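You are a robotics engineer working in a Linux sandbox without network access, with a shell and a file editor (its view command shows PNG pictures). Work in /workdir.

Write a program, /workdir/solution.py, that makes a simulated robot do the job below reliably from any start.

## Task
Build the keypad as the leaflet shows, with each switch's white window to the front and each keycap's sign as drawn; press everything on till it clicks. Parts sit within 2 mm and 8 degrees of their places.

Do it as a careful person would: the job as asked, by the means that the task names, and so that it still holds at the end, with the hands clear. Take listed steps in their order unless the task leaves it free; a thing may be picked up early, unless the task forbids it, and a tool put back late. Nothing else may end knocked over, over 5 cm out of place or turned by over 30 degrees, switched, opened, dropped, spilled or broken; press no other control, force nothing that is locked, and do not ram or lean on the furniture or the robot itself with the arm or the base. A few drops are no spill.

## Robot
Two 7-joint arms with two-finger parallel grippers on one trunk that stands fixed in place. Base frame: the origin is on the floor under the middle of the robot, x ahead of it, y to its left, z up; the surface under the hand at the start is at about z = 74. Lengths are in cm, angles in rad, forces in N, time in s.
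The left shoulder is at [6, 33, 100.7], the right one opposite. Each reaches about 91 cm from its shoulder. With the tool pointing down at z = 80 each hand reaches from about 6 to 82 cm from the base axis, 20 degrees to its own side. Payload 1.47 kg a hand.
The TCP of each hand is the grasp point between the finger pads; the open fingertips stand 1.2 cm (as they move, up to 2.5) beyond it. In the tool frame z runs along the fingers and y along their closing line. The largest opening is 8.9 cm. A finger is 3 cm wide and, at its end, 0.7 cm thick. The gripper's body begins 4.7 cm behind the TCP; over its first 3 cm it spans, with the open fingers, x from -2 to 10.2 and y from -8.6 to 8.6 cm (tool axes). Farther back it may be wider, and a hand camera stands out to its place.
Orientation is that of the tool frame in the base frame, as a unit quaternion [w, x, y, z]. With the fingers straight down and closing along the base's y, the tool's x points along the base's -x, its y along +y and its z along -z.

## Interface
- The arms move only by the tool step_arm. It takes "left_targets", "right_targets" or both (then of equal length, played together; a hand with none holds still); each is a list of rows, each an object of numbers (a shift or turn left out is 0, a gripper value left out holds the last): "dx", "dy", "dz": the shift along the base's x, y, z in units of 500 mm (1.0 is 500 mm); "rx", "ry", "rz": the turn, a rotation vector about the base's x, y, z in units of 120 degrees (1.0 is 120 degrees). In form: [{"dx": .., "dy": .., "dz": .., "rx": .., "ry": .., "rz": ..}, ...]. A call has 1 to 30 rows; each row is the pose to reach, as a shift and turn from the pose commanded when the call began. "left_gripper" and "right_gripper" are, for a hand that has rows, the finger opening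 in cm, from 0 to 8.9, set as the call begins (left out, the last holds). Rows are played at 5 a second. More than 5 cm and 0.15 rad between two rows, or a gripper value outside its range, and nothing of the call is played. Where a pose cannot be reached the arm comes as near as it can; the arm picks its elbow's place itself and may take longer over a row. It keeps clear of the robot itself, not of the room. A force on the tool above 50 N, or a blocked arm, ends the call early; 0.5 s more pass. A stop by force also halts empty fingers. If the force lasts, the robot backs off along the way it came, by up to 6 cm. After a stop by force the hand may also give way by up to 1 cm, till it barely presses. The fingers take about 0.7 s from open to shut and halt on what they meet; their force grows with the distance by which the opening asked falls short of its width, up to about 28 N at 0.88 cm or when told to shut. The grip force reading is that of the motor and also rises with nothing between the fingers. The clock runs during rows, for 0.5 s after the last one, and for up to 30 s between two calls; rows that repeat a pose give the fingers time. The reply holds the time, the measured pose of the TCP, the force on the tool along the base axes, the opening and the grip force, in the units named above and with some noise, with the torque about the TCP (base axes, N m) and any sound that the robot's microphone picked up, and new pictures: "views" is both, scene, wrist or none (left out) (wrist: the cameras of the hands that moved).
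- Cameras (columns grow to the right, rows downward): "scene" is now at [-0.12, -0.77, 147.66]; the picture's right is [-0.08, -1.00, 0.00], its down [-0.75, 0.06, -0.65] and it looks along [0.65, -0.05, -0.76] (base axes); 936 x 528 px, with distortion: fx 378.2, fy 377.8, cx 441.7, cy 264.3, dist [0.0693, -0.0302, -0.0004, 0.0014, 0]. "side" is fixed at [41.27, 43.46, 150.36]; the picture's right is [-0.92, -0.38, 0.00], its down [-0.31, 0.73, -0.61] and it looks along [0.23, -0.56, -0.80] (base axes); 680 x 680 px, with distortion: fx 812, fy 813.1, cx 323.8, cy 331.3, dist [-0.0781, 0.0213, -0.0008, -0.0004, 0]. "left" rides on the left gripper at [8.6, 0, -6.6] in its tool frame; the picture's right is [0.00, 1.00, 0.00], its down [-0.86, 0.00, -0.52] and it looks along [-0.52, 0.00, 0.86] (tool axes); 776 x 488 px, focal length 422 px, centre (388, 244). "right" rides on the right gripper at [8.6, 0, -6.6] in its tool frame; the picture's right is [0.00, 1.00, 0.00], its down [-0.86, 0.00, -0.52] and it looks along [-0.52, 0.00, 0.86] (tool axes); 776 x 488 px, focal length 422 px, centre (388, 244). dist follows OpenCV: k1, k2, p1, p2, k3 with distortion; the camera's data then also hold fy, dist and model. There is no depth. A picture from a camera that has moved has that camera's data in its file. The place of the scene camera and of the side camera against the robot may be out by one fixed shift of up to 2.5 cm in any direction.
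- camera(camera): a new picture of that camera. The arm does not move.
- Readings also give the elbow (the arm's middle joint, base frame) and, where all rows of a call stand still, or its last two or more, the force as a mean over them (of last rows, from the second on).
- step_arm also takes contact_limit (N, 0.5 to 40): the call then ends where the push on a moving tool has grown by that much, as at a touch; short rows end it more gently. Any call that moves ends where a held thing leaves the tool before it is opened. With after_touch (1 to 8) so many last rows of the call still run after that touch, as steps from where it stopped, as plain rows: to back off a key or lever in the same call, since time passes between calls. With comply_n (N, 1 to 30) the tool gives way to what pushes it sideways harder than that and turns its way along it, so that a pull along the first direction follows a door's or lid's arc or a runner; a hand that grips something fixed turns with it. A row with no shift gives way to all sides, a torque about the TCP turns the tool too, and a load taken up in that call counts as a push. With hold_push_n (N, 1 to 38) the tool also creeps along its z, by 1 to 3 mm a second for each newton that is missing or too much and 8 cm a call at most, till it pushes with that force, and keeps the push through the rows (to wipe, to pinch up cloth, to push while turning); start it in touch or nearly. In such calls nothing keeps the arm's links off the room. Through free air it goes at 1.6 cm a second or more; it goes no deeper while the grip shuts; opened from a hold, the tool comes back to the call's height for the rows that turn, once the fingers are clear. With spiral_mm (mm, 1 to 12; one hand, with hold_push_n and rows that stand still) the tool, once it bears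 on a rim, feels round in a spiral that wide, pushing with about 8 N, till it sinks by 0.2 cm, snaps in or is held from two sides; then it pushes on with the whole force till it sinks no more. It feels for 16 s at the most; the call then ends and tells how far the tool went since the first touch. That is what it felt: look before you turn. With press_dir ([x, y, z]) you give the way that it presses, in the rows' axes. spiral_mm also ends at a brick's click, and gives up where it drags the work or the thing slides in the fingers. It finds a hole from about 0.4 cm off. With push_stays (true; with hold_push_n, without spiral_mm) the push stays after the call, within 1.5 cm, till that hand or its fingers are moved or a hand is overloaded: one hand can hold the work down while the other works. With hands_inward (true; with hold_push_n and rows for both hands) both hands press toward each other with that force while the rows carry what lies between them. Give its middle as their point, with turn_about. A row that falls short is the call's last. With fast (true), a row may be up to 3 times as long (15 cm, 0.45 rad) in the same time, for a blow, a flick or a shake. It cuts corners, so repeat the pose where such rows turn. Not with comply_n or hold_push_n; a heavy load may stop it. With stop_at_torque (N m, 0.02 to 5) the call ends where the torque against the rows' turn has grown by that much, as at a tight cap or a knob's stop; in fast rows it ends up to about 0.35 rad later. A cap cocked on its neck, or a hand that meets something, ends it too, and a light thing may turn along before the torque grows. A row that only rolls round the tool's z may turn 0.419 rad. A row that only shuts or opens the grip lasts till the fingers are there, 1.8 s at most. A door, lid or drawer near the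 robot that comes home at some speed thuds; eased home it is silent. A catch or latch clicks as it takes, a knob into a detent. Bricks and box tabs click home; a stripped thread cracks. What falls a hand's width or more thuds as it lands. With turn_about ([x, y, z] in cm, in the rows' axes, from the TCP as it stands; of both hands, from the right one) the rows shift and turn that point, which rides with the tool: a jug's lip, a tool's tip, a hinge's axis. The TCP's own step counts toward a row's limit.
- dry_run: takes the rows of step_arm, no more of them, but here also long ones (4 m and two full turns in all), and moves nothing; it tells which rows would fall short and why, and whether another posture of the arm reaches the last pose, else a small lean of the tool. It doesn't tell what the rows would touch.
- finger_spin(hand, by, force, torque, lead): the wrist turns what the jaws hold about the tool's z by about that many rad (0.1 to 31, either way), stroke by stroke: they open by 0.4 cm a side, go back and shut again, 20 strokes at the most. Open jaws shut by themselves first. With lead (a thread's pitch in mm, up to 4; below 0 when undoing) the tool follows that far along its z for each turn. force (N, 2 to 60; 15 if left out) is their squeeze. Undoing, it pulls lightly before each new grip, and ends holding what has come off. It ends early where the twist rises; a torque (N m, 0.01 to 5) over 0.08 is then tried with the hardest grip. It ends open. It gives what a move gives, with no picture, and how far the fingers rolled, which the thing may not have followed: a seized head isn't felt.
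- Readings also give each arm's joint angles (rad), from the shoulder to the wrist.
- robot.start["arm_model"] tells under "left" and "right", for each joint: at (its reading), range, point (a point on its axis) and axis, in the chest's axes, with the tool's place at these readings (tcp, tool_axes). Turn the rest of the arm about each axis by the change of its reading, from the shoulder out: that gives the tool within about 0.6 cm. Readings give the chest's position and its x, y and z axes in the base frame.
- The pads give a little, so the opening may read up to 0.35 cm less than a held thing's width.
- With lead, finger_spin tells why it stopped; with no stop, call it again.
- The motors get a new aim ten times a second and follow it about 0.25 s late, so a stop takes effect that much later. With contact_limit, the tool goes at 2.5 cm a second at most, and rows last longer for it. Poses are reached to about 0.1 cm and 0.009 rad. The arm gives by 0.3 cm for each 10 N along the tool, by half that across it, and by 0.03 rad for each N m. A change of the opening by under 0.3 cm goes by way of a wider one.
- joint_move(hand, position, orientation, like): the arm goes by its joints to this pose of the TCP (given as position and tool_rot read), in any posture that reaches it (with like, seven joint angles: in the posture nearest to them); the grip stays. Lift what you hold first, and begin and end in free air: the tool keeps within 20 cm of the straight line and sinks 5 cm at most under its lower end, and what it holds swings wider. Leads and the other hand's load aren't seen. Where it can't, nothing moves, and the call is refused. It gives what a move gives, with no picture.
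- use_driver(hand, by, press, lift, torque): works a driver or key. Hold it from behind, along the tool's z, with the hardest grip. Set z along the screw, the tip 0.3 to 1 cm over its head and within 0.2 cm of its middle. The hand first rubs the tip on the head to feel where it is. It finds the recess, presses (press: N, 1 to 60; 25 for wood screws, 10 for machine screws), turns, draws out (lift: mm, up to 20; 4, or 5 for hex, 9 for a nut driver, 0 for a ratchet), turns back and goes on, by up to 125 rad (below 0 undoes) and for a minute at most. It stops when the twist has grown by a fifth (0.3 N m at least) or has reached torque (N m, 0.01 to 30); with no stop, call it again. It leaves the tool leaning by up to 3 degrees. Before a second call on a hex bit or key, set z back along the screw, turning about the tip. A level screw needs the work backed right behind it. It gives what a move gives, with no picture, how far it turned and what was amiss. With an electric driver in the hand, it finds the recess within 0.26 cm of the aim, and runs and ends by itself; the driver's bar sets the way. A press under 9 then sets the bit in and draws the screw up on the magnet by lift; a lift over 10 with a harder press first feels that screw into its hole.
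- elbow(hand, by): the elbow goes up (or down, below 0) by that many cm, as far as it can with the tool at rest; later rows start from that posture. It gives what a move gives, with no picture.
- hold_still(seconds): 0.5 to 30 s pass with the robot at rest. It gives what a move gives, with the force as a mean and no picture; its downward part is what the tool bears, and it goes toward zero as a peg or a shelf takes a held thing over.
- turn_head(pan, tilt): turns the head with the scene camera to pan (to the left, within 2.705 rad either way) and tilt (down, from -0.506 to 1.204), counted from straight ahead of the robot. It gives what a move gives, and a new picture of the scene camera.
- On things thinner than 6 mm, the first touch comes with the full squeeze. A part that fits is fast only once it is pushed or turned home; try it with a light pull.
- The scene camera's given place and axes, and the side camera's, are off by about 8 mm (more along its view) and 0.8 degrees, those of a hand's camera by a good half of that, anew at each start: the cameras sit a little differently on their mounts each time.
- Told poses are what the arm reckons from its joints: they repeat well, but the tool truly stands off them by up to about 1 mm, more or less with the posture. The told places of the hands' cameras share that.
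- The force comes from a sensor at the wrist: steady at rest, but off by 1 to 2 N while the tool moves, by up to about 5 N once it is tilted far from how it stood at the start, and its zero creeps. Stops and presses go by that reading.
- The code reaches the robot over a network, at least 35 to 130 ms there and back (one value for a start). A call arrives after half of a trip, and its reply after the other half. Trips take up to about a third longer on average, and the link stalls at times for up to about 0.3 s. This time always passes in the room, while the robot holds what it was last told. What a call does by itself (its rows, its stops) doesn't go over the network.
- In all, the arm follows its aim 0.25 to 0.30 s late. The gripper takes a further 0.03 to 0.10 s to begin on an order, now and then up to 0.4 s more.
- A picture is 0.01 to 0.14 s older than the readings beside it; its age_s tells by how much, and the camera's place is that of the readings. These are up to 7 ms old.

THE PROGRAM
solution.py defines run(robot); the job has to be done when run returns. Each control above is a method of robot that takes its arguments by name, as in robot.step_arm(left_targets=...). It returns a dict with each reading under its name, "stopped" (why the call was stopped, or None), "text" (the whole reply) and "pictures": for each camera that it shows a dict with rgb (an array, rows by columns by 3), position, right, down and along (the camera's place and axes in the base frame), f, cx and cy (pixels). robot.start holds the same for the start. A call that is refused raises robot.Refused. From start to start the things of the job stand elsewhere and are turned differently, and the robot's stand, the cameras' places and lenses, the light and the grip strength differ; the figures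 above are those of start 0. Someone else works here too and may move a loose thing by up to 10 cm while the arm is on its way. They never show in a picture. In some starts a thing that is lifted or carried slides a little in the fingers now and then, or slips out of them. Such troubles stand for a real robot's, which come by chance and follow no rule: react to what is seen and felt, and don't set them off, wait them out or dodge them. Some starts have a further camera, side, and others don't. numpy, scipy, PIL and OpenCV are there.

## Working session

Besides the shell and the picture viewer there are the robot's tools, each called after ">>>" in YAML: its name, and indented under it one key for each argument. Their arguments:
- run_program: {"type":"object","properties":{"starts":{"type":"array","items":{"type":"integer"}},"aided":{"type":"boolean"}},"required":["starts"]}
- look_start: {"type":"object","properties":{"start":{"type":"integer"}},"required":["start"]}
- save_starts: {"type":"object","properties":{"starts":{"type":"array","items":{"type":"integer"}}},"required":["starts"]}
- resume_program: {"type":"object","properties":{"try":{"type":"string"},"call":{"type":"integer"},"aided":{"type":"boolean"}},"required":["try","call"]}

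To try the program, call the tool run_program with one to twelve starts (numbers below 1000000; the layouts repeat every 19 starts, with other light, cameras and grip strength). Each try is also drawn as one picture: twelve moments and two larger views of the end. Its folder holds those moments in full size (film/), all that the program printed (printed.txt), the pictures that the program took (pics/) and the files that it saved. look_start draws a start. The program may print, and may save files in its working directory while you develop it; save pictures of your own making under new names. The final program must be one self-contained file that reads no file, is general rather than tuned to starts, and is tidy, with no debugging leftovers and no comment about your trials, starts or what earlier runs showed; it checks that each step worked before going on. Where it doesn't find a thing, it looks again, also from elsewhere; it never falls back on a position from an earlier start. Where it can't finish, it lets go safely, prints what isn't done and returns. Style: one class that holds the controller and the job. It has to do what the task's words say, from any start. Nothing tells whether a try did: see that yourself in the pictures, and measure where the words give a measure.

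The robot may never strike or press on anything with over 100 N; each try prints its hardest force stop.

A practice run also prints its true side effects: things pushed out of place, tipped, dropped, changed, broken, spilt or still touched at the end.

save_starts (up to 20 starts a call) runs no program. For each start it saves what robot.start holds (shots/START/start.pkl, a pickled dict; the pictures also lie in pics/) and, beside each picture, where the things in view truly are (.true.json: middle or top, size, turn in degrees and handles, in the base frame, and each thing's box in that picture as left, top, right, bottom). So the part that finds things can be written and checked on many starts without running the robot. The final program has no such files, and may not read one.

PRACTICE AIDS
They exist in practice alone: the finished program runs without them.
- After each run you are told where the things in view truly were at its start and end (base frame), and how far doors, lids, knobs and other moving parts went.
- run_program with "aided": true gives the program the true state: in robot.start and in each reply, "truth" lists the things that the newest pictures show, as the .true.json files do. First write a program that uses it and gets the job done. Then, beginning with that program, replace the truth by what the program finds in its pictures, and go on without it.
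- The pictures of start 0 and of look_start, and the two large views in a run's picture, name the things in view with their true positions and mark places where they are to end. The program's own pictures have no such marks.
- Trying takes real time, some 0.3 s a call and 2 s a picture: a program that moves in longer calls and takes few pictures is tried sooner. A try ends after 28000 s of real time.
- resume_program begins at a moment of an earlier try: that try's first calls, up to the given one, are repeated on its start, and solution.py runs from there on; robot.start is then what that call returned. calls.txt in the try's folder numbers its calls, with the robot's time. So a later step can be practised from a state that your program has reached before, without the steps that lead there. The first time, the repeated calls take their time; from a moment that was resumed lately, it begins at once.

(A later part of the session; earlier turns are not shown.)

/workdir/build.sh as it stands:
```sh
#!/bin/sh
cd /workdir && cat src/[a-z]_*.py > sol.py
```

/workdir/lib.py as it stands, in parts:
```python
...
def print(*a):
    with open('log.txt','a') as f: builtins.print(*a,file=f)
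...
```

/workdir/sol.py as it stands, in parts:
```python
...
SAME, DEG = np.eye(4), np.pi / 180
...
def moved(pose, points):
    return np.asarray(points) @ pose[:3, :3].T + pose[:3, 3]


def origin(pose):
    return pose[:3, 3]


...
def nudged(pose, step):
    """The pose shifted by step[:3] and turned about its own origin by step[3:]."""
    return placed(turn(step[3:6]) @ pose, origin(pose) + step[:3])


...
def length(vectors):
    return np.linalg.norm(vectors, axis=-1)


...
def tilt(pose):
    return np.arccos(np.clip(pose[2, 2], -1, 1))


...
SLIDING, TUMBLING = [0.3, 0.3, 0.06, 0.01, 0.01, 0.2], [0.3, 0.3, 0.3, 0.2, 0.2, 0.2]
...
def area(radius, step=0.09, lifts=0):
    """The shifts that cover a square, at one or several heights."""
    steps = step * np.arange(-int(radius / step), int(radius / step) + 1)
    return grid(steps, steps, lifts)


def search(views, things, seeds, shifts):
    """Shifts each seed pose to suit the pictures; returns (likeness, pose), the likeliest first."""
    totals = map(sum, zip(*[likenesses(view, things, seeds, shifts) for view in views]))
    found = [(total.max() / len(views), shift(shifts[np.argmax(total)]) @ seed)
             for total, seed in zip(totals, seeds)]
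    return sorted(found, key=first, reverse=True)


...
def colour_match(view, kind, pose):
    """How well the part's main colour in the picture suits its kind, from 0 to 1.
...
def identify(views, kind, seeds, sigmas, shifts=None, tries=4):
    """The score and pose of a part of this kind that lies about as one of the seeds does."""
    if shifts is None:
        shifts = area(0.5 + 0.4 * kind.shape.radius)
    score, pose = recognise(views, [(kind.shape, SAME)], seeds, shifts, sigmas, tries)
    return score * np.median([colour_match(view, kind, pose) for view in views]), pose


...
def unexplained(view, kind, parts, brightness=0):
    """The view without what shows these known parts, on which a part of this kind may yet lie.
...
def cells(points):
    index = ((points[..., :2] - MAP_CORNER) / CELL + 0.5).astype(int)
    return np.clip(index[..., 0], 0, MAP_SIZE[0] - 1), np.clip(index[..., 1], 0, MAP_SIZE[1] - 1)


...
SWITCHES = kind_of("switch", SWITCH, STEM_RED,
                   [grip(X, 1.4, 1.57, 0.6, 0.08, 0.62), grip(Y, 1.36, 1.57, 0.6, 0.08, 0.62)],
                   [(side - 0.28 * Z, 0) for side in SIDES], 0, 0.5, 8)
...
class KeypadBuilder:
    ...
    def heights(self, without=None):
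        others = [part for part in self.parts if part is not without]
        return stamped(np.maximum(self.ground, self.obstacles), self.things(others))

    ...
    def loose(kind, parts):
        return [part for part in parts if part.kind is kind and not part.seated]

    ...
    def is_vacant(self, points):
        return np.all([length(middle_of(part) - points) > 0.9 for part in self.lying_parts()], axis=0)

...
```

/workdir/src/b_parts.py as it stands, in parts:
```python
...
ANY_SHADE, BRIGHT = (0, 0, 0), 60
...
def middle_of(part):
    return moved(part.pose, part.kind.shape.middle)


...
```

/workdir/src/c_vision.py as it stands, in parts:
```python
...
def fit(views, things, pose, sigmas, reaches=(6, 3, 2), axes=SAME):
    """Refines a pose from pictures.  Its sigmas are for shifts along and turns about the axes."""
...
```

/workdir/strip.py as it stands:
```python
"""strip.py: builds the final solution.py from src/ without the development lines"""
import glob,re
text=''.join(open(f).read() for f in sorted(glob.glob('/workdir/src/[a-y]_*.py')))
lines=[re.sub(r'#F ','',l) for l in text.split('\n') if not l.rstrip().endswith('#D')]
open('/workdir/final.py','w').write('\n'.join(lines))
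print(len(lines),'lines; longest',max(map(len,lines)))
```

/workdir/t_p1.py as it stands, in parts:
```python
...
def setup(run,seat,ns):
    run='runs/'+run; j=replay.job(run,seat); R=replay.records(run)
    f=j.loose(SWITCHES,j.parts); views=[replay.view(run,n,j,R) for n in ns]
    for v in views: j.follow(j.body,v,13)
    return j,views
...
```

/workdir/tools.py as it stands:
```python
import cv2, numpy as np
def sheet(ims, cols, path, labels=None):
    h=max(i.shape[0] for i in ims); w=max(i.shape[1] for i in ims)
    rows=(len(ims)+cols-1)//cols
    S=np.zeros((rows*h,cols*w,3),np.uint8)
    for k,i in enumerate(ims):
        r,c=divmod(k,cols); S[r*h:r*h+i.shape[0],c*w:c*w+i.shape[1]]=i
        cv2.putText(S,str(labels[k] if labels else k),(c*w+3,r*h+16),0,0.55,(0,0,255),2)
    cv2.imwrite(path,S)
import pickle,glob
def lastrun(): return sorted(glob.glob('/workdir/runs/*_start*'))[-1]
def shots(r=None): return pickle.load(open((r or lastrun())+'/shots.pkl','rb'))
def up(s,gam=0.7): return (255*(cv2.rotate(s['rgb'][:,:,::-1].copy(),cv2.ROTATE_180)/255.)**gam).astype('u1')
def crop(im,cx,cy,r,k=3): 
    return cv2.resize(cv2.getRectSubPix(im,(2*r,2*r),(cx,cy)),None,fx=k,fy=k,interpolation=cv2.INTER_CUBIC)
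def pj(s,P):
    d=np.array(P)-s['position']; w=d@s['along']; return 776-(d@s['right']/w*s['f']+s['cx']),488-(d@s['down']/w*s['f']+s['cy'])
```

```bash
cd /workdir && cat t_see.py t_p1.py; sed -n 1,282p src/d_finding.py
```

```text
"""t_see.py out run:n,n,n:x,y,z ... crops around a point"""
import sys,replay,numpy as np,cv2
from tools import sheet
ims=[];labs=[]
for spec in sys.argv[2:]:
    run,ns,at=spec.split(':'); run='runs/'+run; at=np.array(eval(at)); R=replay.records(run)
    for n in eval(ns+','):
        p=list(replay.full(run,n,R[n][2])['pictures'].values())[0]; d=at-p['position']; w=d@p['along']
        c=(d@p['right']/w*p['f']+p['cx'],d@p['down']/w*p['f']+p['cy']); r=int(3*p['f']/w)
        im=cv2.resize(cv2.getRectSubPix(p['rgb'][:,:,::-1].copy(),(2*r,2*r),c),(420,420),interpolation=cv2.INTER_CUBIC)
        ims.append((255*(cv2.rotate(im,cv2.ROTATE_180)/255.)**0.6).astype('u1')); labs.append('%s %d'%(run[-7:],n))
sheet(ims,3,'v/'+sys.argv[1],labs)
import sys,replay,numpy as np,sol,time,pickle
from sol import *
from vdev import overlay
from tools import sheet
np.set_printoptions(precision=2,suppress=True,linewidth=170); cv2.setNumThreads(1)
def setup(run,seat,ns):
    run='runs/'+run; j=replay.job(run,seat); R=replay.records(run)
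    f=j.loose(SWITCHES,j.parts); views=[replay.view(run,n,j,R) for n in ns]
    for v in views: j.follow(j.body,v,13)
    return j,views
if __name__=='__main__':
  for run,seat,ns,at in [('026_start84',5,(146,148,150),(55.9,-2.5,77.1)),('026_start87',7,(314,316,318),(65.7,-9.4,77.1)),('026_start87',7,(287,289,291),(68.1,-7.6,77.1))]:
    j,views=setup(run,seat,ns); it=iter(views); j.overlook=lambda *a:next(it)
    part=j.loose(SWITCHES,j.parts)[0]; part.pose=shift(at); j.examine(part)
    t=time.process_time(); leg=j.plan_rescue(part); print(time.process_time()-t, leg and (leg.grip.widest, origin(part.pose@leg.grasp),part.pose[:3,2]))


# ---------------------------------------------------------------- finding things

SLIDING, TUMBLING = [0.3, 0.3, 0.06, 0.01, 0.01, 0.2], [0.3, 0.3, 0.3, 0.2, 0.2, 0.2]


def overhead(view, centre, half, density):
    """The picture as a camera at the same place would see it looking straight down."""
    size = 2 * int(half * density) + 1
    top = Record(pose=placed(turn(np.pi * X), origin(view.pose)), centre=np.zeros(2),
                 f=density * (view.pose[2, 3] - centre[2]))
    top.centre = size // 2 - project(top, centre)
    spots = grid(np.arange(size), np.arange(size))[:, ::-1].reshape(size, size, 2)
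    spots = project(view, on_level(top, spots, centre[2]))
    blur = 0.4 * view.f / length(centre - origin(view.pose)) / density
    top.rgb = sample(cv2.GaussianBlur(view.rgb, (0, 0), max(blur, 0.3)), spots)
    top.hidden = cv2.remap(view.hidden, spots.astype("f4"), None, cv2.INTER_NEAREST, borderValue=1)
    return top


def edge_field(rgb):
    """The direction of the edge at each pixel, whichever side is the brighter."""
    shade = np.log(rgb.astype("f4") + 20)
    field = ((cv2.Sobel(shade, -1, 1, 0) + 1j * cv2.Sobel(shade, -1, 0, 1)) ** 2).sum(2)
    field /= abs(field) + 0.15
    return np.dstack([field.real, field.imag]).astype("f4")


def hue(rgb):
    shade = np.log(rgb + 20.0)
    return shade - shade.mean(-1, keepdims=True)


def features(rgb, shape):
    """Colours with their hue stressed; only hue where glass may gleam, only edges for mirroring metal."""
    if shape is KNOB:
        return edge_field(rgb)
    shade = 0 if shape is SCREEN else np.log(rgb + 20.0)
    return (shade + 3.5 * hue(rgb)).astype("f4")


def likeness_map(seen, template, shape):
    drawn = features(template, shape)
    if shape is KNOB:
        return cv2.matchTemplate(seen, drawn, cv2.TM_CCORR) / (1e-6 + 0.8 * length(drawn).sum())
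    return cv2.matchTemplate(seen, drawn, cv2.TM_CCOEFF_NORMED)


def likenesses(view, things, seeds, shifts):
    """Yields for each seed pose how like the picture the models are at each of the shifts."""
    shape, eye = things[0][0], origin(view.pose)
    centre, density = moved(seeds[0], shape.middle), 12 / np.sqrt(shape.radius)
    sight = centre + shifts - eye
    slides = np.round((eye - centre + sight * (centre - eye)[2] / sight[:, 2:])[:, :2] * density).astype(int)
    reach = abs(slides).max()
    top = overhead(view, centre, reach / density + shape.radius / max(unit(eye - centre)[2], 0.4) + 0.5, density)
    if top.hidden.mean() > 0.9:
        yield from [np.zeros(len(shifts))] * len(seeds)
        return
    ground = np.median(top.rgb[top.hidden == 0], axis=0)
    top.rgb[top.hidden > 0] = ground
    spots = project(top, np.vstack([moved(seed, shape.points) for seed in seeds]))
    low = np.maximum(spots.min(0) - 2, reach).astype(int)
    high = np.minimum(spots.max(0) + 4, len(top.rgb) - reach).astype(int)
    window = features(top.rgb[low[1] - reach:high[1] + reach, low[0] - reach:high[0] + reach], shape)
    frame, camera = Record(f=top.f, centre=top.centre - low), inverse(top.pose)
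    blank = np.tile(ground + 500 * (shape is KNOB), (*(2 * (high - low))[::-1], 1))
    index = (reach - slides[:, 1]) * (2 * reach + 1) + reach + slides[:, 0]
    for seed in seeds:
        canvas = blank.copy()
        for piece, own in things:
            light = 0.72 + 0.28 * (piece.normals @ (seed @ own)[2, :3])
            paint(canvas, frame, piece, camera @ seed @ own,
                  (piece.colours[piece.group] * light[:, None]).tolist(), 2)
        template = cv2.resize(canvas, None, fx=0.5, fy=0.5, interpolation=cv2.INTER_AREA)
        yield likeness_map(window, template, shape).ravel()[index]


def area(radius, step=0.09, lifts=0):
    """The shifts that cover a square, at one or several heights."""
    steps = step * np.arange(-int(radius / step), int(radius / step) + 1)
    return grid(steps, steps, lifts)


def search(views, things, seeds, shifts):
    """Shifts each seed pose to suit the pictures; returns (likeness, pose), the likeliest first."""
    totals = map(sum, zip(*[likenesses(view, things, seeds, shifts) for view in views]))
    found = [(total.max() / len(views), shift(shifts[np.argmax(total)]) @ seed)
             for total, seed in zip(totals, seeds)]
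    return sorted(found, key=first, reverse=True)


def recognise(views, things, seeds, shifts, sigmas, tries=4):
    """The best of the likeliest seeds once their edges are fitted: its score and its pose."""
    tried, best = [], (0.0, seeds[0])
    size = things[0][0].radius * views[0].f / length(origin(seeds[0]) - origin(views[0].pose))
    reaches = (int(np.clip(0.13 * size, 4, 12)), 3, 2)
    matches = search(views, things, seeds, shifts)
    for likeness, pose in matches:
        if len(tried) == tries or likeness < max(0.3, matches[0][0] - 0.12):
            break
        if all(length(difference(pose, other)[3:]) > 0.3 for other in tried):
            tried.append(pose)
            pose, share = fit(views, things, fit(views, things, pose, sigmas, reaches[:2])[0], sigmas, reaches[1:])
            likeness = max(0, search(views, things, [pose], area(0.2))[0][0])
            best = max(best, (np.sqrt(likeness * share), pose), key=first)
    return best


def turned_about(poses, at, steps=24):
    return [shift(at) @ turn(2 * np.pi * k / steps * Z) @ pose for pose in poses for k in range(steps)]


def peaks(score, spacing, least, count):
    rows, columns = np.nonzero((score == ndimage.maximum_filter(score, spacing)) & (score > least))
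    return np.c_[columns, rows][np.argsort(-score[rows, columns])[:count]]


def blobs(top, colour, size, count):
    """The middles of the patches of about this colour and size that stand out from the ground."""
    ground = cv2.medianBlur(np.clip(top.rgb, 0, 255).astype("u1"), 31)
    apart = length(np.log(top.rgb + 20.0) - np.log(ground + 20.0))
    apart += 2 * length(hue(top.rgb) - hue(ground))
    unlike = length(hue(top.rgb) - hue(colour)) / (0.08 + 0.25 * length(hue(colour)))
    shade = np.maximum(abs(np.log((top.rgb.sum(2) + 1) / colour.sum())) - 0.9, 0) / 0.2
    like = np.exp(-0.5 * (unlike ** 2 + shade ** 2)) * np.clip(apart / 0.4, 0, 1) * (top.hidden == 0)
    like = cv2.GaussianBlur(like, (0, 0), size)
    return peaks(like - cv2.GaussianBlur(like, (0, 0), 2 * size), int(5 * size), 0.04, count)


def discs(top, radius, count):
    """The middles of the round outlines of this radius."""
    half = int(radius) + 3
    inside = np.clip(radius + 0.5 - length(grid(*[np.arange(-half, half + 1)] * 2)), 0, 1)
    template = np.dstack([(100 + 60 * inside).reshape(2 * half + 1, -1)] * 3)
    score = np.pad(likeness_map(edge_field(top.rgb), template, KNOB), half)
    return peaks(score * (top.hidden == 0), 2 * half, 0.25, count)


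def colour_match(view, kind, pose):
    """How well the part's main colour in the picture suits its kind, from 0 to 1.

    Of a mirroring knob only the faces that look upward count.
    """
    mask = np.zeros(view.hidden.shape, "u1")
    main = length(kind.shape.colours[kind.shape.group] - kind.colour) < 1
    if kind is KNOBS:
        main = kind.shape.normals @ pose[2, :3] > 0.5
    paint(mask, view, kind.shape, inverse(view.pose) @ pose, (1 + main).tolist())
    patch = (mask == 2) & (view.hidden == 0)
    if patch.sum() < max(8, 0.08 * np.count_nonzero(mask)):
        return 0.95
    seen, wanted = np.median(view.rgb[patch], axis=0) + 1, kind.colour / kind.colour.sum()
    off = seen / seen.sum() - wanted
    paler = off @ (wanted - 1 / 3) / (0.02 + length(wanted - 1 / 3))
    return np.exp(-((off @ off - 1.04 * paler ** 2) / 0.07 ** 2) ** 2)


def identify(views, kind, seeds, sigmas, shifts=None, tries=4):
    """The score and pose of a part of this kind that lies about as one of the seeds does."""
    if shifts is None:
        shifts = area(0.5 + 0.4 * kind.shape.radius)
    score, pose = recognise(views, [(kind.shape, SAME)], seeds, shifts, sigmas, tries)
    return score * np.median([colour_match(view, kind, pose) for view in views]), pose


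def masked(view, things):
    return Record(**{**vars(view), "hidden": view.hidden | cover(view, things)})


def unexplained(view, kind, parts, brightness=0):
    """The view without what shows these known parts, on which a part of this kind may yet lie.

    Those of another kind are told from it by their hue.  Of its own kind, the faces that are
    at least that bright are left out.
    """
    tint, hidden = hue(view.rgb), view.hidden.copy()
    unlike = np.min([length(tint - share * hue(kind.colour)) for share in (0, 0.33, 0.67, 1)], axis=0)
    for part in parts:
        own = cover(view, [(part.kind.shape, part.pose)], brightness)
        if part.kind is not kind:
            own[own > 0] = length(tint[own > 0] - hue(part.kind.colour)) < 0.8 * unlike[own > 0]
            own = cv2.morphologyEx(own, cv2.MORPH_CLOSE, np.ones((21, 21), "u1"))
        hidden |= own
    return Record(**{**vars(view), "hidden": hidden})


def in_view(view, point, margin=25):
    column, row = project(view, point).astype(int)
    height, width = view.hidden.shape
    return (margin <= column < width - margin and margin <= row < height - margin
            and not view.hidden[row - margin:row + margin, column - margin:column + margin].any())


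def is_mat(rgb):
    red, green, blue = np.moveaxis(rgb, -1, 0)
    return (blue > 1.15 * red) & (blue > 1.05 * green) & (blue > 45) & (red > 0.48 * blue)


def white_balance(rgb):
    """The gains that give the mat its known colour."""
    mat = rgb[is_mat(rgb)]
    return (MAT_BLUE / np.median(mat, axis=0) if len(mat) > 2000 else np.ones(3)).astype("f4")


def find_mat(views, body):
    """The work mat under the body, with a rail at each end, as posed models."""
    centre = origin(body) - BODY_HEIGHT * Z
    tops = [overhead(view, centre, 45, 6) for view in views]
    votes = sum(np.where(is_mat(top.rgb), 1, -1) * (top.hidden == 0) for top in tops)
    blue = ndimage.label(ndimage.binary_opening(votes > 0, iterations=2))[0]
    rows, columns = np.nonzero(blue == np.argmax(np.bincount(blue.ravel()) * (np.arange(blue.max() + 1) > 0)))
    corners = on_level(tops[0], cv2.boxPoints(cv2.minAreaRect(np.c_[columns, rows])), centre[2])
    depth, width = sorted([corners[1] - corners[0], corners[2] - corners[1]], key=length)
    pose = shift(corners.mean(0)) @ turn(np.arctan2(depth[1], depth[0]) * Z)
    half_x, half_y = length(depth) / 2 + 0.15, length(width) / 2
    rails = [prism(outline(half_x, 0.4, 0, y=side * (half_y + 0.3)), RAIL_HEIGHT, BLACK) for side in (-1, 1)]
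    return model(prism(outline(half_x, half_y, -MAT_HEIGHT), MAT_HEIGHT, MAT_BLUE), *rails, spacing=9), pose


def stereo(one, other):
    """The points in space that two views agree on, apart from the mat."""
    base = origin(other.pose) - origin(one.pose)
    ahead = one.pose[:3, 2] + other.pose[:3, 2]
    ahead = unit(ahead - unit(base) * (ahead @ unit(base)))
    f, size = one.f / 1.5, np.array([600, 380])
    spots = grid(np.arange(size[1]), np.arange(size[0]))[:, ::-1].reshape(*size[::-1], 2)
    rays = np.dstack([(spots - size / 2) / f, np.ones(size[::-1])])
    rays = rays @ np.array([unit(base), np.cross(ahead, unit(base)), ahead])
    span = 16 * int(f * length(base) / 20 / 16 + 1)
    pictures, hidden = [], []
    for view in (one, other):
        at = pixels(view, rays @ view.pose[:3, :3]).astype("f4")
        pictures.append(np.clip(sample(cv2.GaussianBlur(view.rgb, (0, 0), 0.7), at), 0, 255).astype("u1"))
        hidden.append(cv2.remap(view.hidden, at, None, cv2.INTER_NEAREST, borderValue=1))
    matcher = cv2.StereoSGBM_create(0, span, 5, 600, 4000, 1, 0, 12, 200, 1, cv2.STEREO_SGBM_MODE_SGBM_3WAY)
    disparity = matcher.compute(*[np.pad(rgb, ((0, 0), (span, 0), (0, 0))) for rgb in pictures])[:, span:] / 16
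    partner = spots - disparity[..., None] * [1, 0]
    unlike = cv2.blur(length(hue(sample(pictures[1], partner)) - hue(pictures[0])), (5, 5))
    shade = np.log(pictures[0].mean(2) + 20)
    texture = cv2.blur(abs(cv2.Sobel(shade, -1, 1, 0)) - 0.2 * abs(cv2.Sobel(shade, -1, 0, 1)), (5, 5))
    blocked = ndimage.maximum_filter(hidden[0] | sample(hidden[1], partner, cv2.INTER_NEAREST), 7)
    good = (disparity > 20) & (blocked == 0) & (unlike < 0.08) & (texture > 0.08) & ~is_mat(pictures[0])
    return origin(one.pose) + rays[good] * (f * length(base) / disparity[good])[:, None]


def fingers_in(view):
    """The robot's own fingers as a sighting, without the linkage that half hides them."""
    poses = finger_poses(view.width)
    hidden = cover(view, [(KNUCKLE, view.tool @ pose) for pose in poses])
    return Record(**{**vars(view), "hidden": hidden}), [(FINGER, pose) for pose in poses]


def mount_from_fingers(view):
    """A first estimate of how far the camera sits from its told place, from its own fingers."""
    sighting = fingers_in(view)

    def fitted(start, reaches):
        x, shares = align([sighting], lambda x: [inverse(view.told @ nudged(SAME, start + x)) @ view.tool],
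                          [0.6, 0.6, 0.3, 0.002, 0.002, 0.012], reaches)
        return shares[0], start + x

    rough = [fitted(np.r_[ahead * Z, 0, 0, 0], (50, 10, 4)) for ahead in np.arange(-2.2, 2.3, 0.15)]
    return max((fitted(start, (10, 5, 3, 2)) for _, start in sorted(rough, key=first)[-6:]), key=first)[1]


def calibrate(views, mount, body):
    """Fits the camera's mounting error and the body's pose to the body and fingers in the views."""
    count = len(views)

    def poses_of(x):
        cameras = [inverse(view.told @ nudged(SAME, mount + x[:6])) for view in views]
        slack = x[12:].reshape(count, 4)
        return ([camera @ shift(off[:3]) @ nudged(body, x[6:12]) for camera, off in zip(cameras, slack)]
                + [camera @ view.tool @ shift(off[3] * Y)
                   for camera, view, off in zip(cameras, views, slack)])

    sightings = [(view, [(BODY, SAME)]) for view in views] + [fingers_in(view) for view in views]
    sigmas = [0.3] * 3 + [0.012] * 3 + [0.6] * 3 + [0.001, 0.001, 0.03] + [0.04, 0.04, 0.04, 0.06] * count
    x, shares = align(sightings, poses_of, sigmas, (20, 10, 5, 3, 2))
    return mount + x[:6], nudged(body, x[6:12]), np.array(shares)
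```

```bash
cd /workdir && python t_see.py s87.png 027_start87:606,608,610:68.1,-3.1,77.3 && cat > t_p4.py <<'E'
from t_p1 import *
j,views=setup('027_start87',7,(606,608,610))
print([ (p.kind.name,origin(p.pose),p.seated) for p in j.parts if p.kind is SWITCHES])
noticed=nudged(SAME,np.array([68.01,-3.06,77.42,-2.91,-0.100,-1.17]))
print('tilt',tilt(noticed)/DEG, moved(noticed,SWITCHES.shape.middle))
near=[p for p in j.parts if p.seated and length(middle_of(p)-origin(noticed))<6]
for b in (0,BRIGHT):
    rest=[unexplained(v,SWITCHES,near,b) for v in views]
    s,p=identify(rest,SWITCHES,[noticed],TUMBLING,area(0.5,lifts=np.arange(-.45,.5,.15)))
    print(b,s,moved(p,SWITCHES.shape.middle),tilt(p)/DEG)
    at=moved(p,SWITCHES.shape.middle)
    room=j.heights(j.loose(SWITCHES,j.parts)[0]) if j.loose(SWITCHES,j.parts) else j.heights()
    print('room',room[cells(at)], 'vacant',j.is_vacant(at),[round(float(length(middle_of(q)-at)),2) for q in near])
s,p=identify(views,SWITCHES,[noticed],TUMBLING,area(0.5,lifts=np.arange(-.45,.5,.15)))
print('raw',s,moved(p,SWITCHES.shape.middle),tilt(p)/DEG)
E
time python t_p4.py; grep -n "any_way" src/*.py
```

```text
[('switch', array([69.86, -7.34, 76.4 ]), True), ('switch', array([65.85, -5.27, 76.4 ]), True), ('switch', array([69.88, -9.44, 76.4 ]), True), ('switch', array([69.83, -3.14, 76.4 ]), True), ('switch', array([65.83, -3.17, 76.4 ]), True), ('switch', array([69.85, -5.24, 76.4 ]), True), ('switch', array([65.86, -7.37, 76.4 ]), True)]
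tilt 136.21658130008302 [68.09 -3.06 77.34]
0 0.3311330407950518 [67.99 -3.3  76.96] 137.90503241397104
room 76.39752 vacant True [4.48, 2.95, 1.9, 2.21, 2.73, 4.62]
60 0.3804129045713197 [68.09 -3.06 77.34] 135.31982113117525
room 76.39752 vacant True [4.71, 3.26, 1.94, 2.41, 2.93, 4.93]
raw 0.3585327367721979 [68.09 -3.06 77.36] 135.06962009397293
src/e_planning.py:243:    any_way = fields["likely"] + [lying(shape, down) for down in all_round(72)]
src/e_planning.py:246:                  any_way=[shift(-moved(pose, shape.middle)) @ pose for pose in any_way],
src/f_robot.py:404:        seeds, score = turned_about(part.kind.any_way, at, 16), 0
real	0m5.222s
user	0m5.344s
sys	0m0.385s
```

View /workdir/v/s87.png

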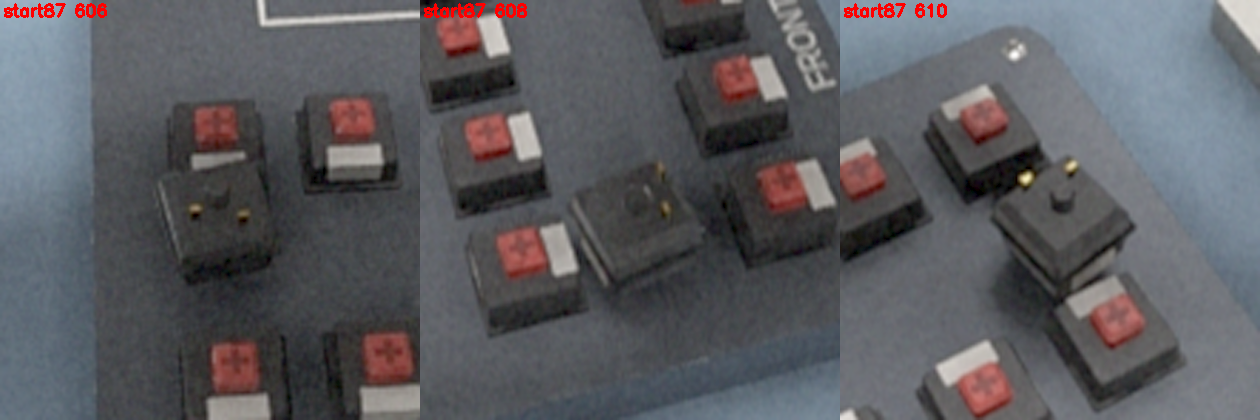

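```bash
cd /workdir && cat >> t_p4.py <<'E'
for b in (0,BRIGHT,None):
    rest=views if b is None else [unexplained(v,SWITCHES,near,b) for v in views]
    things=[(SWITCHES.shape,SAME)]
    q,share=fit(rest,things,p,TUMBLING,(3,2))
    print(b,'share',share,[round(float(fit([v],things,q,TUMBLING,(3,2))[1]),2) for v in rest],'like',[round(float(search([v],things,[q],area(0.2))[0][0]),2) for v in rest],'col',[round(float(colour_match(v,SWITCHES,q)),2) for v in rest])
E
python t_p4.py | tail -3; sed -n 1,172p src/c_vision.py | sed -n '60,172p'; grep -n "SWITCH = " -A14 src/b_parts.py
```

```text
0 share 0.4348811244120931 [0.51, 0.39, 0.46] like [0.21, 0.44, 0.44] col [0.95, 0.95, 0.95]
60 share 0.47287734760613215 [0.52, 0.39, 0.5] like [0.4, 0.37, 0.31] col [0.95, 0.95, 0.95]
None share 0.44667974683638195 [0.48, 0.4, 0.49] like [0.33, 0.36, 0.27] col [0.95, 0.95, 0.95]
    for k in [0, *(1 + np.argsort(depths))]:
        shape, own = things[k]
        here = pose @ own
        paint(labels, view, shape, here, (firsts[k] + shape.group).tolist(), 2)
        rays = unit(origin(inverse(here)) - shape.centres)
        front = ((rays * shape.normals).sum(1) > 0.03)[shape.face]
        face = shape.face[front]
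        rows.append((moved(own, shape.spots[front]), shape.tangents[front] @ own[:3, :3].T,
                     moved(own, shape.centres[face]), firsts[k] + shape.group[face],
                     shape.weight[front]))
    points, tangents, centres, label, weight = map(np.concatenate, zip(*rows))
    spots = pixels(view, moved(pose, points))
    along = unit(pixels(view, moved(pose, points + 0.01 * tangents)) - spots)
    normals = along[:, ::-1] * [1, -1]
    normals *= np.sign(((spots - pixels(view, moved(pose, centres))) * normals).sum(1))[:, None]

    def look_up(image, at, zoom):
        column, row = np.clip((at + 0.5) * zoom, 0, np.array(image.shape[::-1]) - 1).astype(int).T
        return image[row, column]

    within, inner, outer, beyond = (look_up(labels, spots + side * normals, 2)
                                    for side in (-3.0, -0.8, 1.0, 3.0))
    colours = np.vstack([np.zeros(3)] + [shape.colours for shape, _ in things])
    contrast = colours[inner] - colours[outer]
    crease = (outer > 0) & (length(contrast) < 35)
    keep = ((inner == label) & (outer != label) & (look_up(view.hidden, spots, 1) == 0)
            & (~crease | (within == inner) & (beyond == outer))
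            & (spots > 4).all(1) & (spots < [width - 5, height - 5]).all(1))
    if keep.sum() < 12:
        return None
    weight = weight * np.where(crease, 0.15, np.where(outer > 0, 1.0, 0.7))
    known = colours[inner].any(1) & colours[outer].any(1) & ~crease
    points, spots, along, normals, contrast, known, weight = (
        a[keep] for a in (points, spots, along, normals, contrast, known, weight))
    steps = np.arange(-2 * reach - 3, 2 * reach + 4) / 2
    lines = spots[:, None] + steps[:, None] * normals[:, None]
    seen = sum(sample(view.rgb, lines + k * along[:, None]) for k in (-1, 0, 1)) / 3
    slope = seen[:, 1:-5] + seen[:, 2:-4] - seen[:, 4:-2] - seen[:, 5:-1]
    slope /= 25 + 0.5 * ndimage.uniform_filter1d(seen.mean(2), 9, axis=1)[:, 3:-3, None]
    tint = contrast - contrast.mean(1, keepdims=True)
    as_drawn = (slope * unit(contrast)[:, None]).sum(2)
    in_any_light = 3 * (slope * unit(tint)[:, None]).sum(2) * (length(tint) > 35)[:, None]
    response = np.minimum(length(slope), np.where(known[:, None], np.maximum(as_drawn, in_any_light), np.inf))
    return points, spots, normals, weight, response


def edge_targets(view, things, pose, reach):
    """Pairs edge samples with the edges of the picture; a wide reach first slides all together."""
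    profiles = edge_profiles(view, things, pose, reach)
    if profiles is None:
        return np.zeros((0, 3)), np.zeros((0, 2)), np.zeros((0, 2)), np.zeros(0), np.zeros(0)
    points, spots, normals, weight, response = profiles
    steps = np.arange(-2 * reach, 2 * reach + 1) / 2
    rows = np.arange(len(spots))
    expected = np.zeros(len(spots))
    if reach > 3:
        slides = grid(*[np.arange(1 - reach, reach)] * 2)
        slides = slides[length(slides) <= reach - 1]
        index = np.round(2 * (slides @ normals.T + reach)).astype(int)
        score = np.tanh(np.maximum(response, 0))[rows, index] @ weight
        expected = normals @ slides[np.argmax(score * (1 - 0.1 * length(slides) / reach))]
    peaks = (response[:, 1:-1] >= response[:, :-2]) & (response[:, 1:-1] > response[:, 2:])
    near = np.exp(-0.5 * ((steps[1:-1] - expected[:, None]) / min(reach * 0.6, 2.5)) ** 2)
    best = 1 + np.argmax(peaks * response[:, 1:-1] * near, axis=1)
    before, top, after = (response[rows, best + k] for k in (-1, 0, 1))
    offset = steps[best] + np.clip(0.25 * (after - before) / (2 * top - before - after + 1e-6), -1, 1)
    trust = peaks[rows, best - 1] * np.clip((top - 0.15) / 0.35, 0, 1)
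    return points, spots + offset[:, None] * normals, normals, weight, trust


def align(sightings, poses_of, sigmas, reaches):
    """Finds the parameters for which the models' edges lie on those of the pictures.

    A sighting is a view and a group of models, and poses_of gives each group's pose in its
    camera's frame.  The sigmas say how far from zero the parameters may be.  Returns the
    parameters and, for each sighting, the share of its edges that fit.
    """
    sigmas = np.asarray(sigmas, float)
    x = np.zeros(len(sigmas))
    for reach in reaches:
        pairs = [edge_targets(*sighting, pose, reach) for sighting, pose in zip(sightings, poses_of(x))]

        def misses(x):
            return [((pixels(view, moved(pose, points)) - targets) * normals).sum(1)
                    for (view, _), pose, (points, targets, normals, _, _)
                    in zip(sightings, poses_of(x), pairs)]

        weight = np.concatenate([pair[3] * pair[4] for pair in pairs]) * EDGE_WEIGHT
        for scale in (reach, reach / 2, 1.0, 0.6):
            miss = np.concatenate(misses(x))
            slopes = np.array([np.concatenate(misses(x + step)) - miss
                               for step in 1e-4 * np.eye(len(x))]) / 1e-4
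            weighted = slopes * weight / (1 + (miss / scale) ** 2)
            x = x - np.linalg.solve(weighted @ slopes.T + np.diag(sigmas ** -2),
                                    weighted @ miss + x / sigmas ** 2)
    return x, [pair[3] @ (pair[4] * (abs(miss) < 0.9)) / max(pair[3].sum(), 15)
               for miss, pair in zip(misses(x), pairs)]


def fit(views, things, pose, sigmas, reaches=(6, 3, 2), axes=SAME):
    """Refines a pose from pictures.  Its sigmas are for shifts along and turns about the axes."""
    cameras = [inverse(view.pose) for view in views]

    def pose_of(x):
        return nudged(pose, (x[:6].reshape(2, 3) @ axes[:3, :3].T).ravel())

    def poses_of(x):
        slack = x[6:].reshape(-1, 3)
        return [camera @ shift(off) @ pose_of(x) for camera, off in zip(cameras, [*slack, -slack.sum(0)])]

    sigmas = [*sigmas, *[0.05] * 3 * (len(views) - 1)]
    x, shares = align([(view, things) for view in views], poses_of, sigmas, reaches)
    return pose_of(x), np.mean(shares)
```

```bash
cd /workdir && ./build.sh && python strip.py && python t_lint.py; cp final.py solution.py && cp final.py old/sol_028_final.py && python -c "import ast;ast.parse(open('solution.py').read())" && wc -l solution.py && grep -n "#D\|#F\|log(\|DEV\|checkpoint\|open(\|pickle\|truth" solution.py; awk 'length>120' solution.py | wc -l; diff old/sol_021.py solution.py | head -220
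```

```text
1800 lines; longest 120
unused method __init__
unused global run
long edge_profiles 54
undefined []
[]
1799 solution.py
471:    shade = np.log(rgb.astype("f4") + 20)
478:    shade = np.log(rgb + 20.0)
486:    shade = 0 if shape is SCREEN else np.log(rgb + 20.0)
570:    apart = length(np.log(top.rgb + 20.0) - np.log(ground + 20.0))
573:    shade = np.maximum(abs(np.log((top.rgb.sum(2) + 1) / colour.sum())) - 0.9, 0) / 0.2
688:    shade = np.log(pictures[0].mean(2) + 20)
901:            costs.append(-1.2 * np.log(share) + 0.1 * abs(across - x.mean()))
0
146c146
< ANY_SHADE = (0, 0, 0)
---
> ANY_SHADE, BRIGHT = (0, 0, 0), 60
315,316c315,316
< def cover(view, things):
<     """The pixels that posed models take up, with a margin."""
---
> def cover(view, things, brightness=0):
>     """The pixels that posed models take up with faces at least that bright, with a margin."""
319c319,320
<         paint(mask, view, shape, inverse(view.pose) @ pose, [1] * len(shape.spans))
---
>         bright = shape.colours[shape.group].max(1) >= brightness
>         paint(mask, view, shape, inverse(view.pose) @ pose, bright.astype(int).tolist())
617a619,635
> def unexplained(view, kind, parts, brightness=0):
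>     """The view without what shows these known parts, on which a part of this kind may yet lie.
> 
>     Those of another kind are told from it by their hue.  Of its own kind, the faces that are
>     at least that bright are left out.
>     """
>     tint, hidden = hue(view.rgb), view.hidden.copy()
>     unlike = np.min([length(tint - share * hue(kind.colour)) for share in (0, 0.33, 0.67, 1)], axis=0)
>     for part in parts:
>         own = cover(view, [(part.kind.shape, part.pose)], brightness)
>         if part.kind is not kind:
>             own[own > 0] = length(tint[own > 0] - hue(part.kind.colour)) < 0.8 * unlike[own > 0]
>             own = cv2.morphologyEx(own, cv2.MORPH_CLOSE, np.ones((21, 21), "u1"))
>         hidden |= own
>     return Record(**{**vars(view), "hidden": hidden})
> 
> 
840c858
< def best_push(points, others, everything):
---
> def best_push(points, others, everything, failed):
843a862
>     Directions in which it did not give way to one of the failed strokes cost more.
853a873
>         cost += 2 * sum(way @ unit(stroke) > 0.6 and length(at - centre) < 1 for at, stroke in failed)
886a907,921
> def pinches(points, axis):
>     """Grasps that close level on two facing points of a part, best across its axis; it may roll in them."""
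>     for yaw in np.arange(0, 180, 10) * DEG:
>         frame = turn(yaw * Z)
>         own = points @ frame[:3, :3]
>         near, far = (own[side * own[:, 0] > (side * own[:, 0]).max() - 0.06].mean(0) for side in (-1, 1))
>         width, _, rise = abs(far - near)
>         skew = length((far - near)[1:]) / width
>         if skew < 0.5:
>             one = grip(X, 1.1, width + 0.1, 0.25, -0.2 - rise / 2, 0.2 + rise / 2, 0.6)
>             one.tools = frame @ shift((near + far) / 2) @ one.tools
>             one.costs += 3 * skew + abs(axis @ frame[:3, 0])
>             yield one
> 
> 
992c1027
<         self.fixtures, self.parts, self.failed_tools, self.blanks = [], [], [], []
---
>         self.fixtures, self.parts, self.failed_tools, self.failed_pushes, self.blanks = [], [], [], [], []
1269,1270c1304,1306
<         view = masked(view, [(part.kind.shape, part.pose) for part in self.lying_parts()
<                              if part.kind is kind or not part.seated])
---
>         view = masked(view, [(part.kind.shape, part.pose) for part in self.lying_parts() if not part.seated])
>         if seated := [part for part in self.parts if part.seated]:
>             view = unexplained(view, kind, seated, BRIGHT * (kind is SWITCHES))
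1349,1350d1384
<         twins = [(other.kind.shape, other.pose) for other in self.lying_parts() if other.kind is part.kind]
<         views = [masked(view, twins) for view in views]
1355,1362c1389,1400
<         if views and len(spots):
<             seeds = turned_about(part.kind.any_way, at, 16)
<             score, part.pose = identify(views, part.kind, seeds, TUMBLING, spots - at, 16)
<             if score > 0.48 and self.is_vacant(middle_of(part)):
<                 part.trust = EXAMINED
<                 self.parts.append(part)
<                 return
<         self.blanks.append((part.kind, at))
---
>         near = [other for other in self.lying_parts() if length(middle_of(other) - at) < 6]
>         seeds, score = turned_about(part.kind.any_way, at, 16), 0
>         for brightness in (0, BRIGHT) if any(other.kind is part.kind for other in near) else (0,):
>             if views and len(spots) and score < 0.65:
>                 rest = [unexplained(view, part.kind, near, brightness) for view in views]
>                 found = identify(rest, part.kind, seeds, TUMBLING, spots - at, 16)
>                 score, part.pose = max((score, part.pose), found, key=first)
>         if score > 0.48 and self.is_vacant(middle_of(part)):
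>             part.trust = EXAMINED
>             self.parts.append(part)
>         else:
>             self.blanks.append((part.kind, at))
1389c1427
<         """The next leg toward filling a seat, if there is one: part, hand, grasp and where to put it."""
---
>         """The next leg toward filling a seat, if there is one: straight there, or by way of a stop."""
1391,1396c1429,1452
<         own_costs = np.concatenate([one.costs for one in kind.grips])
<         tools = np.vstack([one.tools for one in kind.grips])
<         grips = [one for one in kind.grips for _ in one.costs]
< 
<         def judged(places, without):
<             heights = self.heights(without)
---
>         sources = [Record(part=part, turn=spin) for part in parts for spin in kind.turns]
>         goals = [self.place_on(self.body, seat.own @ spin) for spin in kind.turns]
>         alone, most_tilt = parts[0] if len(parts) == 1 else None, max(tilt(part.pose) for part in parts) + 0.35
>         return (self.best_leg(kind.grips, sources, goals, [], alone, 32 * DEG, 3.5)
>                 or self.best_leg(kind.grips, sources, goals, self.resting_places(kind, alone, most_tilt),
>                                  alone, 71 * DEG, np.inf))
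> 
>     def plan_rescue(self, part):
>         """A leg that lifts a part to the free mat in whatever way it can be pinched, if there is one."""
>         points = moved(part.pose, part.kind.shape.points)
>         foot = np.r_[middle_of(part)[:2], points[:, 2].min()]
>         grips = list(pinches(points - foot, part.pose[:3, 2]))
>         source = Record(part=part, turn=inverse(part.pose) @ shift(foot))
>         goals = [self.place_on(None, pose) for pose in turned_about([SAME], self.free_spot(part) + 0.2 * Z, 6)]
>         return grips and self.best_leg(grips, [source], goals, [], part, 50 * DEG, 6.5)
> 
>     def best_leg(self, grips, sources, goals, stops, without, steepest, bound):
>         """The first leg of the cheapest way within a bound: part, hand, grasp and where to put it."""
>         own_costs = np.concatenate([one.costs for one in grips])
>         tools = np.vstack([one.tools for one in grips])
>         for source in sources:
>             source.pose = source.part.pose @ source.turn
>         for places, part in [*[([source], source.part) for source in sources], (goals + stops, without)]:
>             heights = self.heights(part)
1399,1414c1455,1461
<                 place.costs = grasp_costs(kind.grips, place.pose, heights, steepest)
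<                 place.costs += self.bad_experience(place.pose, tools)
<             return places
< 
<         alone, most_tilt = parts[0] if len(parts) == 1 else None, max(tilt(part.pose) for part in parts) + 0.35
<         for steepest, bound in ((32 * DEG, 3.5), (71 * DEG, np.inf)):
<             sources = [source for part in parts for source in judged(
<                 [Record(part=part, turn=spin, pose=part.pose @ spin) for spin in kind.turns], part)]
<             goals = judged([self.place_on(self.body, seat.own @ spin) for spin in kind.turns], alone)
<             stops = judged(self.resting_places(kind, alone, most_tilt), alone) if bound == np.inf else []
<             cost, source, arm, grasp, end = first_leg(own_costs, sources, goals, stops)
<             if cost < bound:
<                 return Record(part=source.part, hand=self.hands[arm], grip=grips[grasp],
<                               grasp=source.turn @ tools[grasp],
<                               end=self.place_on(end.base, end.own @ inverse(source.turn)))
<         return None
---
>                 place.costs = grasp_costs(grips, place.pose, heights, steepest) + self.bad_experience(place.pose, tools)
>         cost, source, arm, grasp, end = first_leg(own_costs, sources, goals, stops)
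>         if cost >= bound:
>             return None
>         return Record(part=source.part, hand=self.hands[arm], grasp=source.turn @ tools[grasp],
>                       grip=[one for one in grips for _ in one.costs][grasp],
>                       end=self.place_on(end.base, end.own @ inverse(source.turn)))
1479c1526,1527
<         self.set_fingers(hand, 0)
---
>         for opening in (leg.grip.width - 0.25, 0):
>             self.set_fingers(hand, opening)
1608c1656
<                          widened(self.heights(part), 0.1), widened(self.heights(), 0.1))
---
>                          widened(self.heights(part), 0.1), widened(self.heights(), 0.1), self.failed_pushes)
1615a1664
>         self.failed_pushes.append((middle_of(part), stroke))
1667c1716,1718
<         leg = self.plan(seat)
---
>         leg, part = self.plan(seat), self.next_parts(seat.kind)[0]
>         if not leg and part.trust == EXAMINED:
>             leg = self.plan_rescue(part)
1669d1719
<             part = self.next_parts(seat.kind)[0]
```

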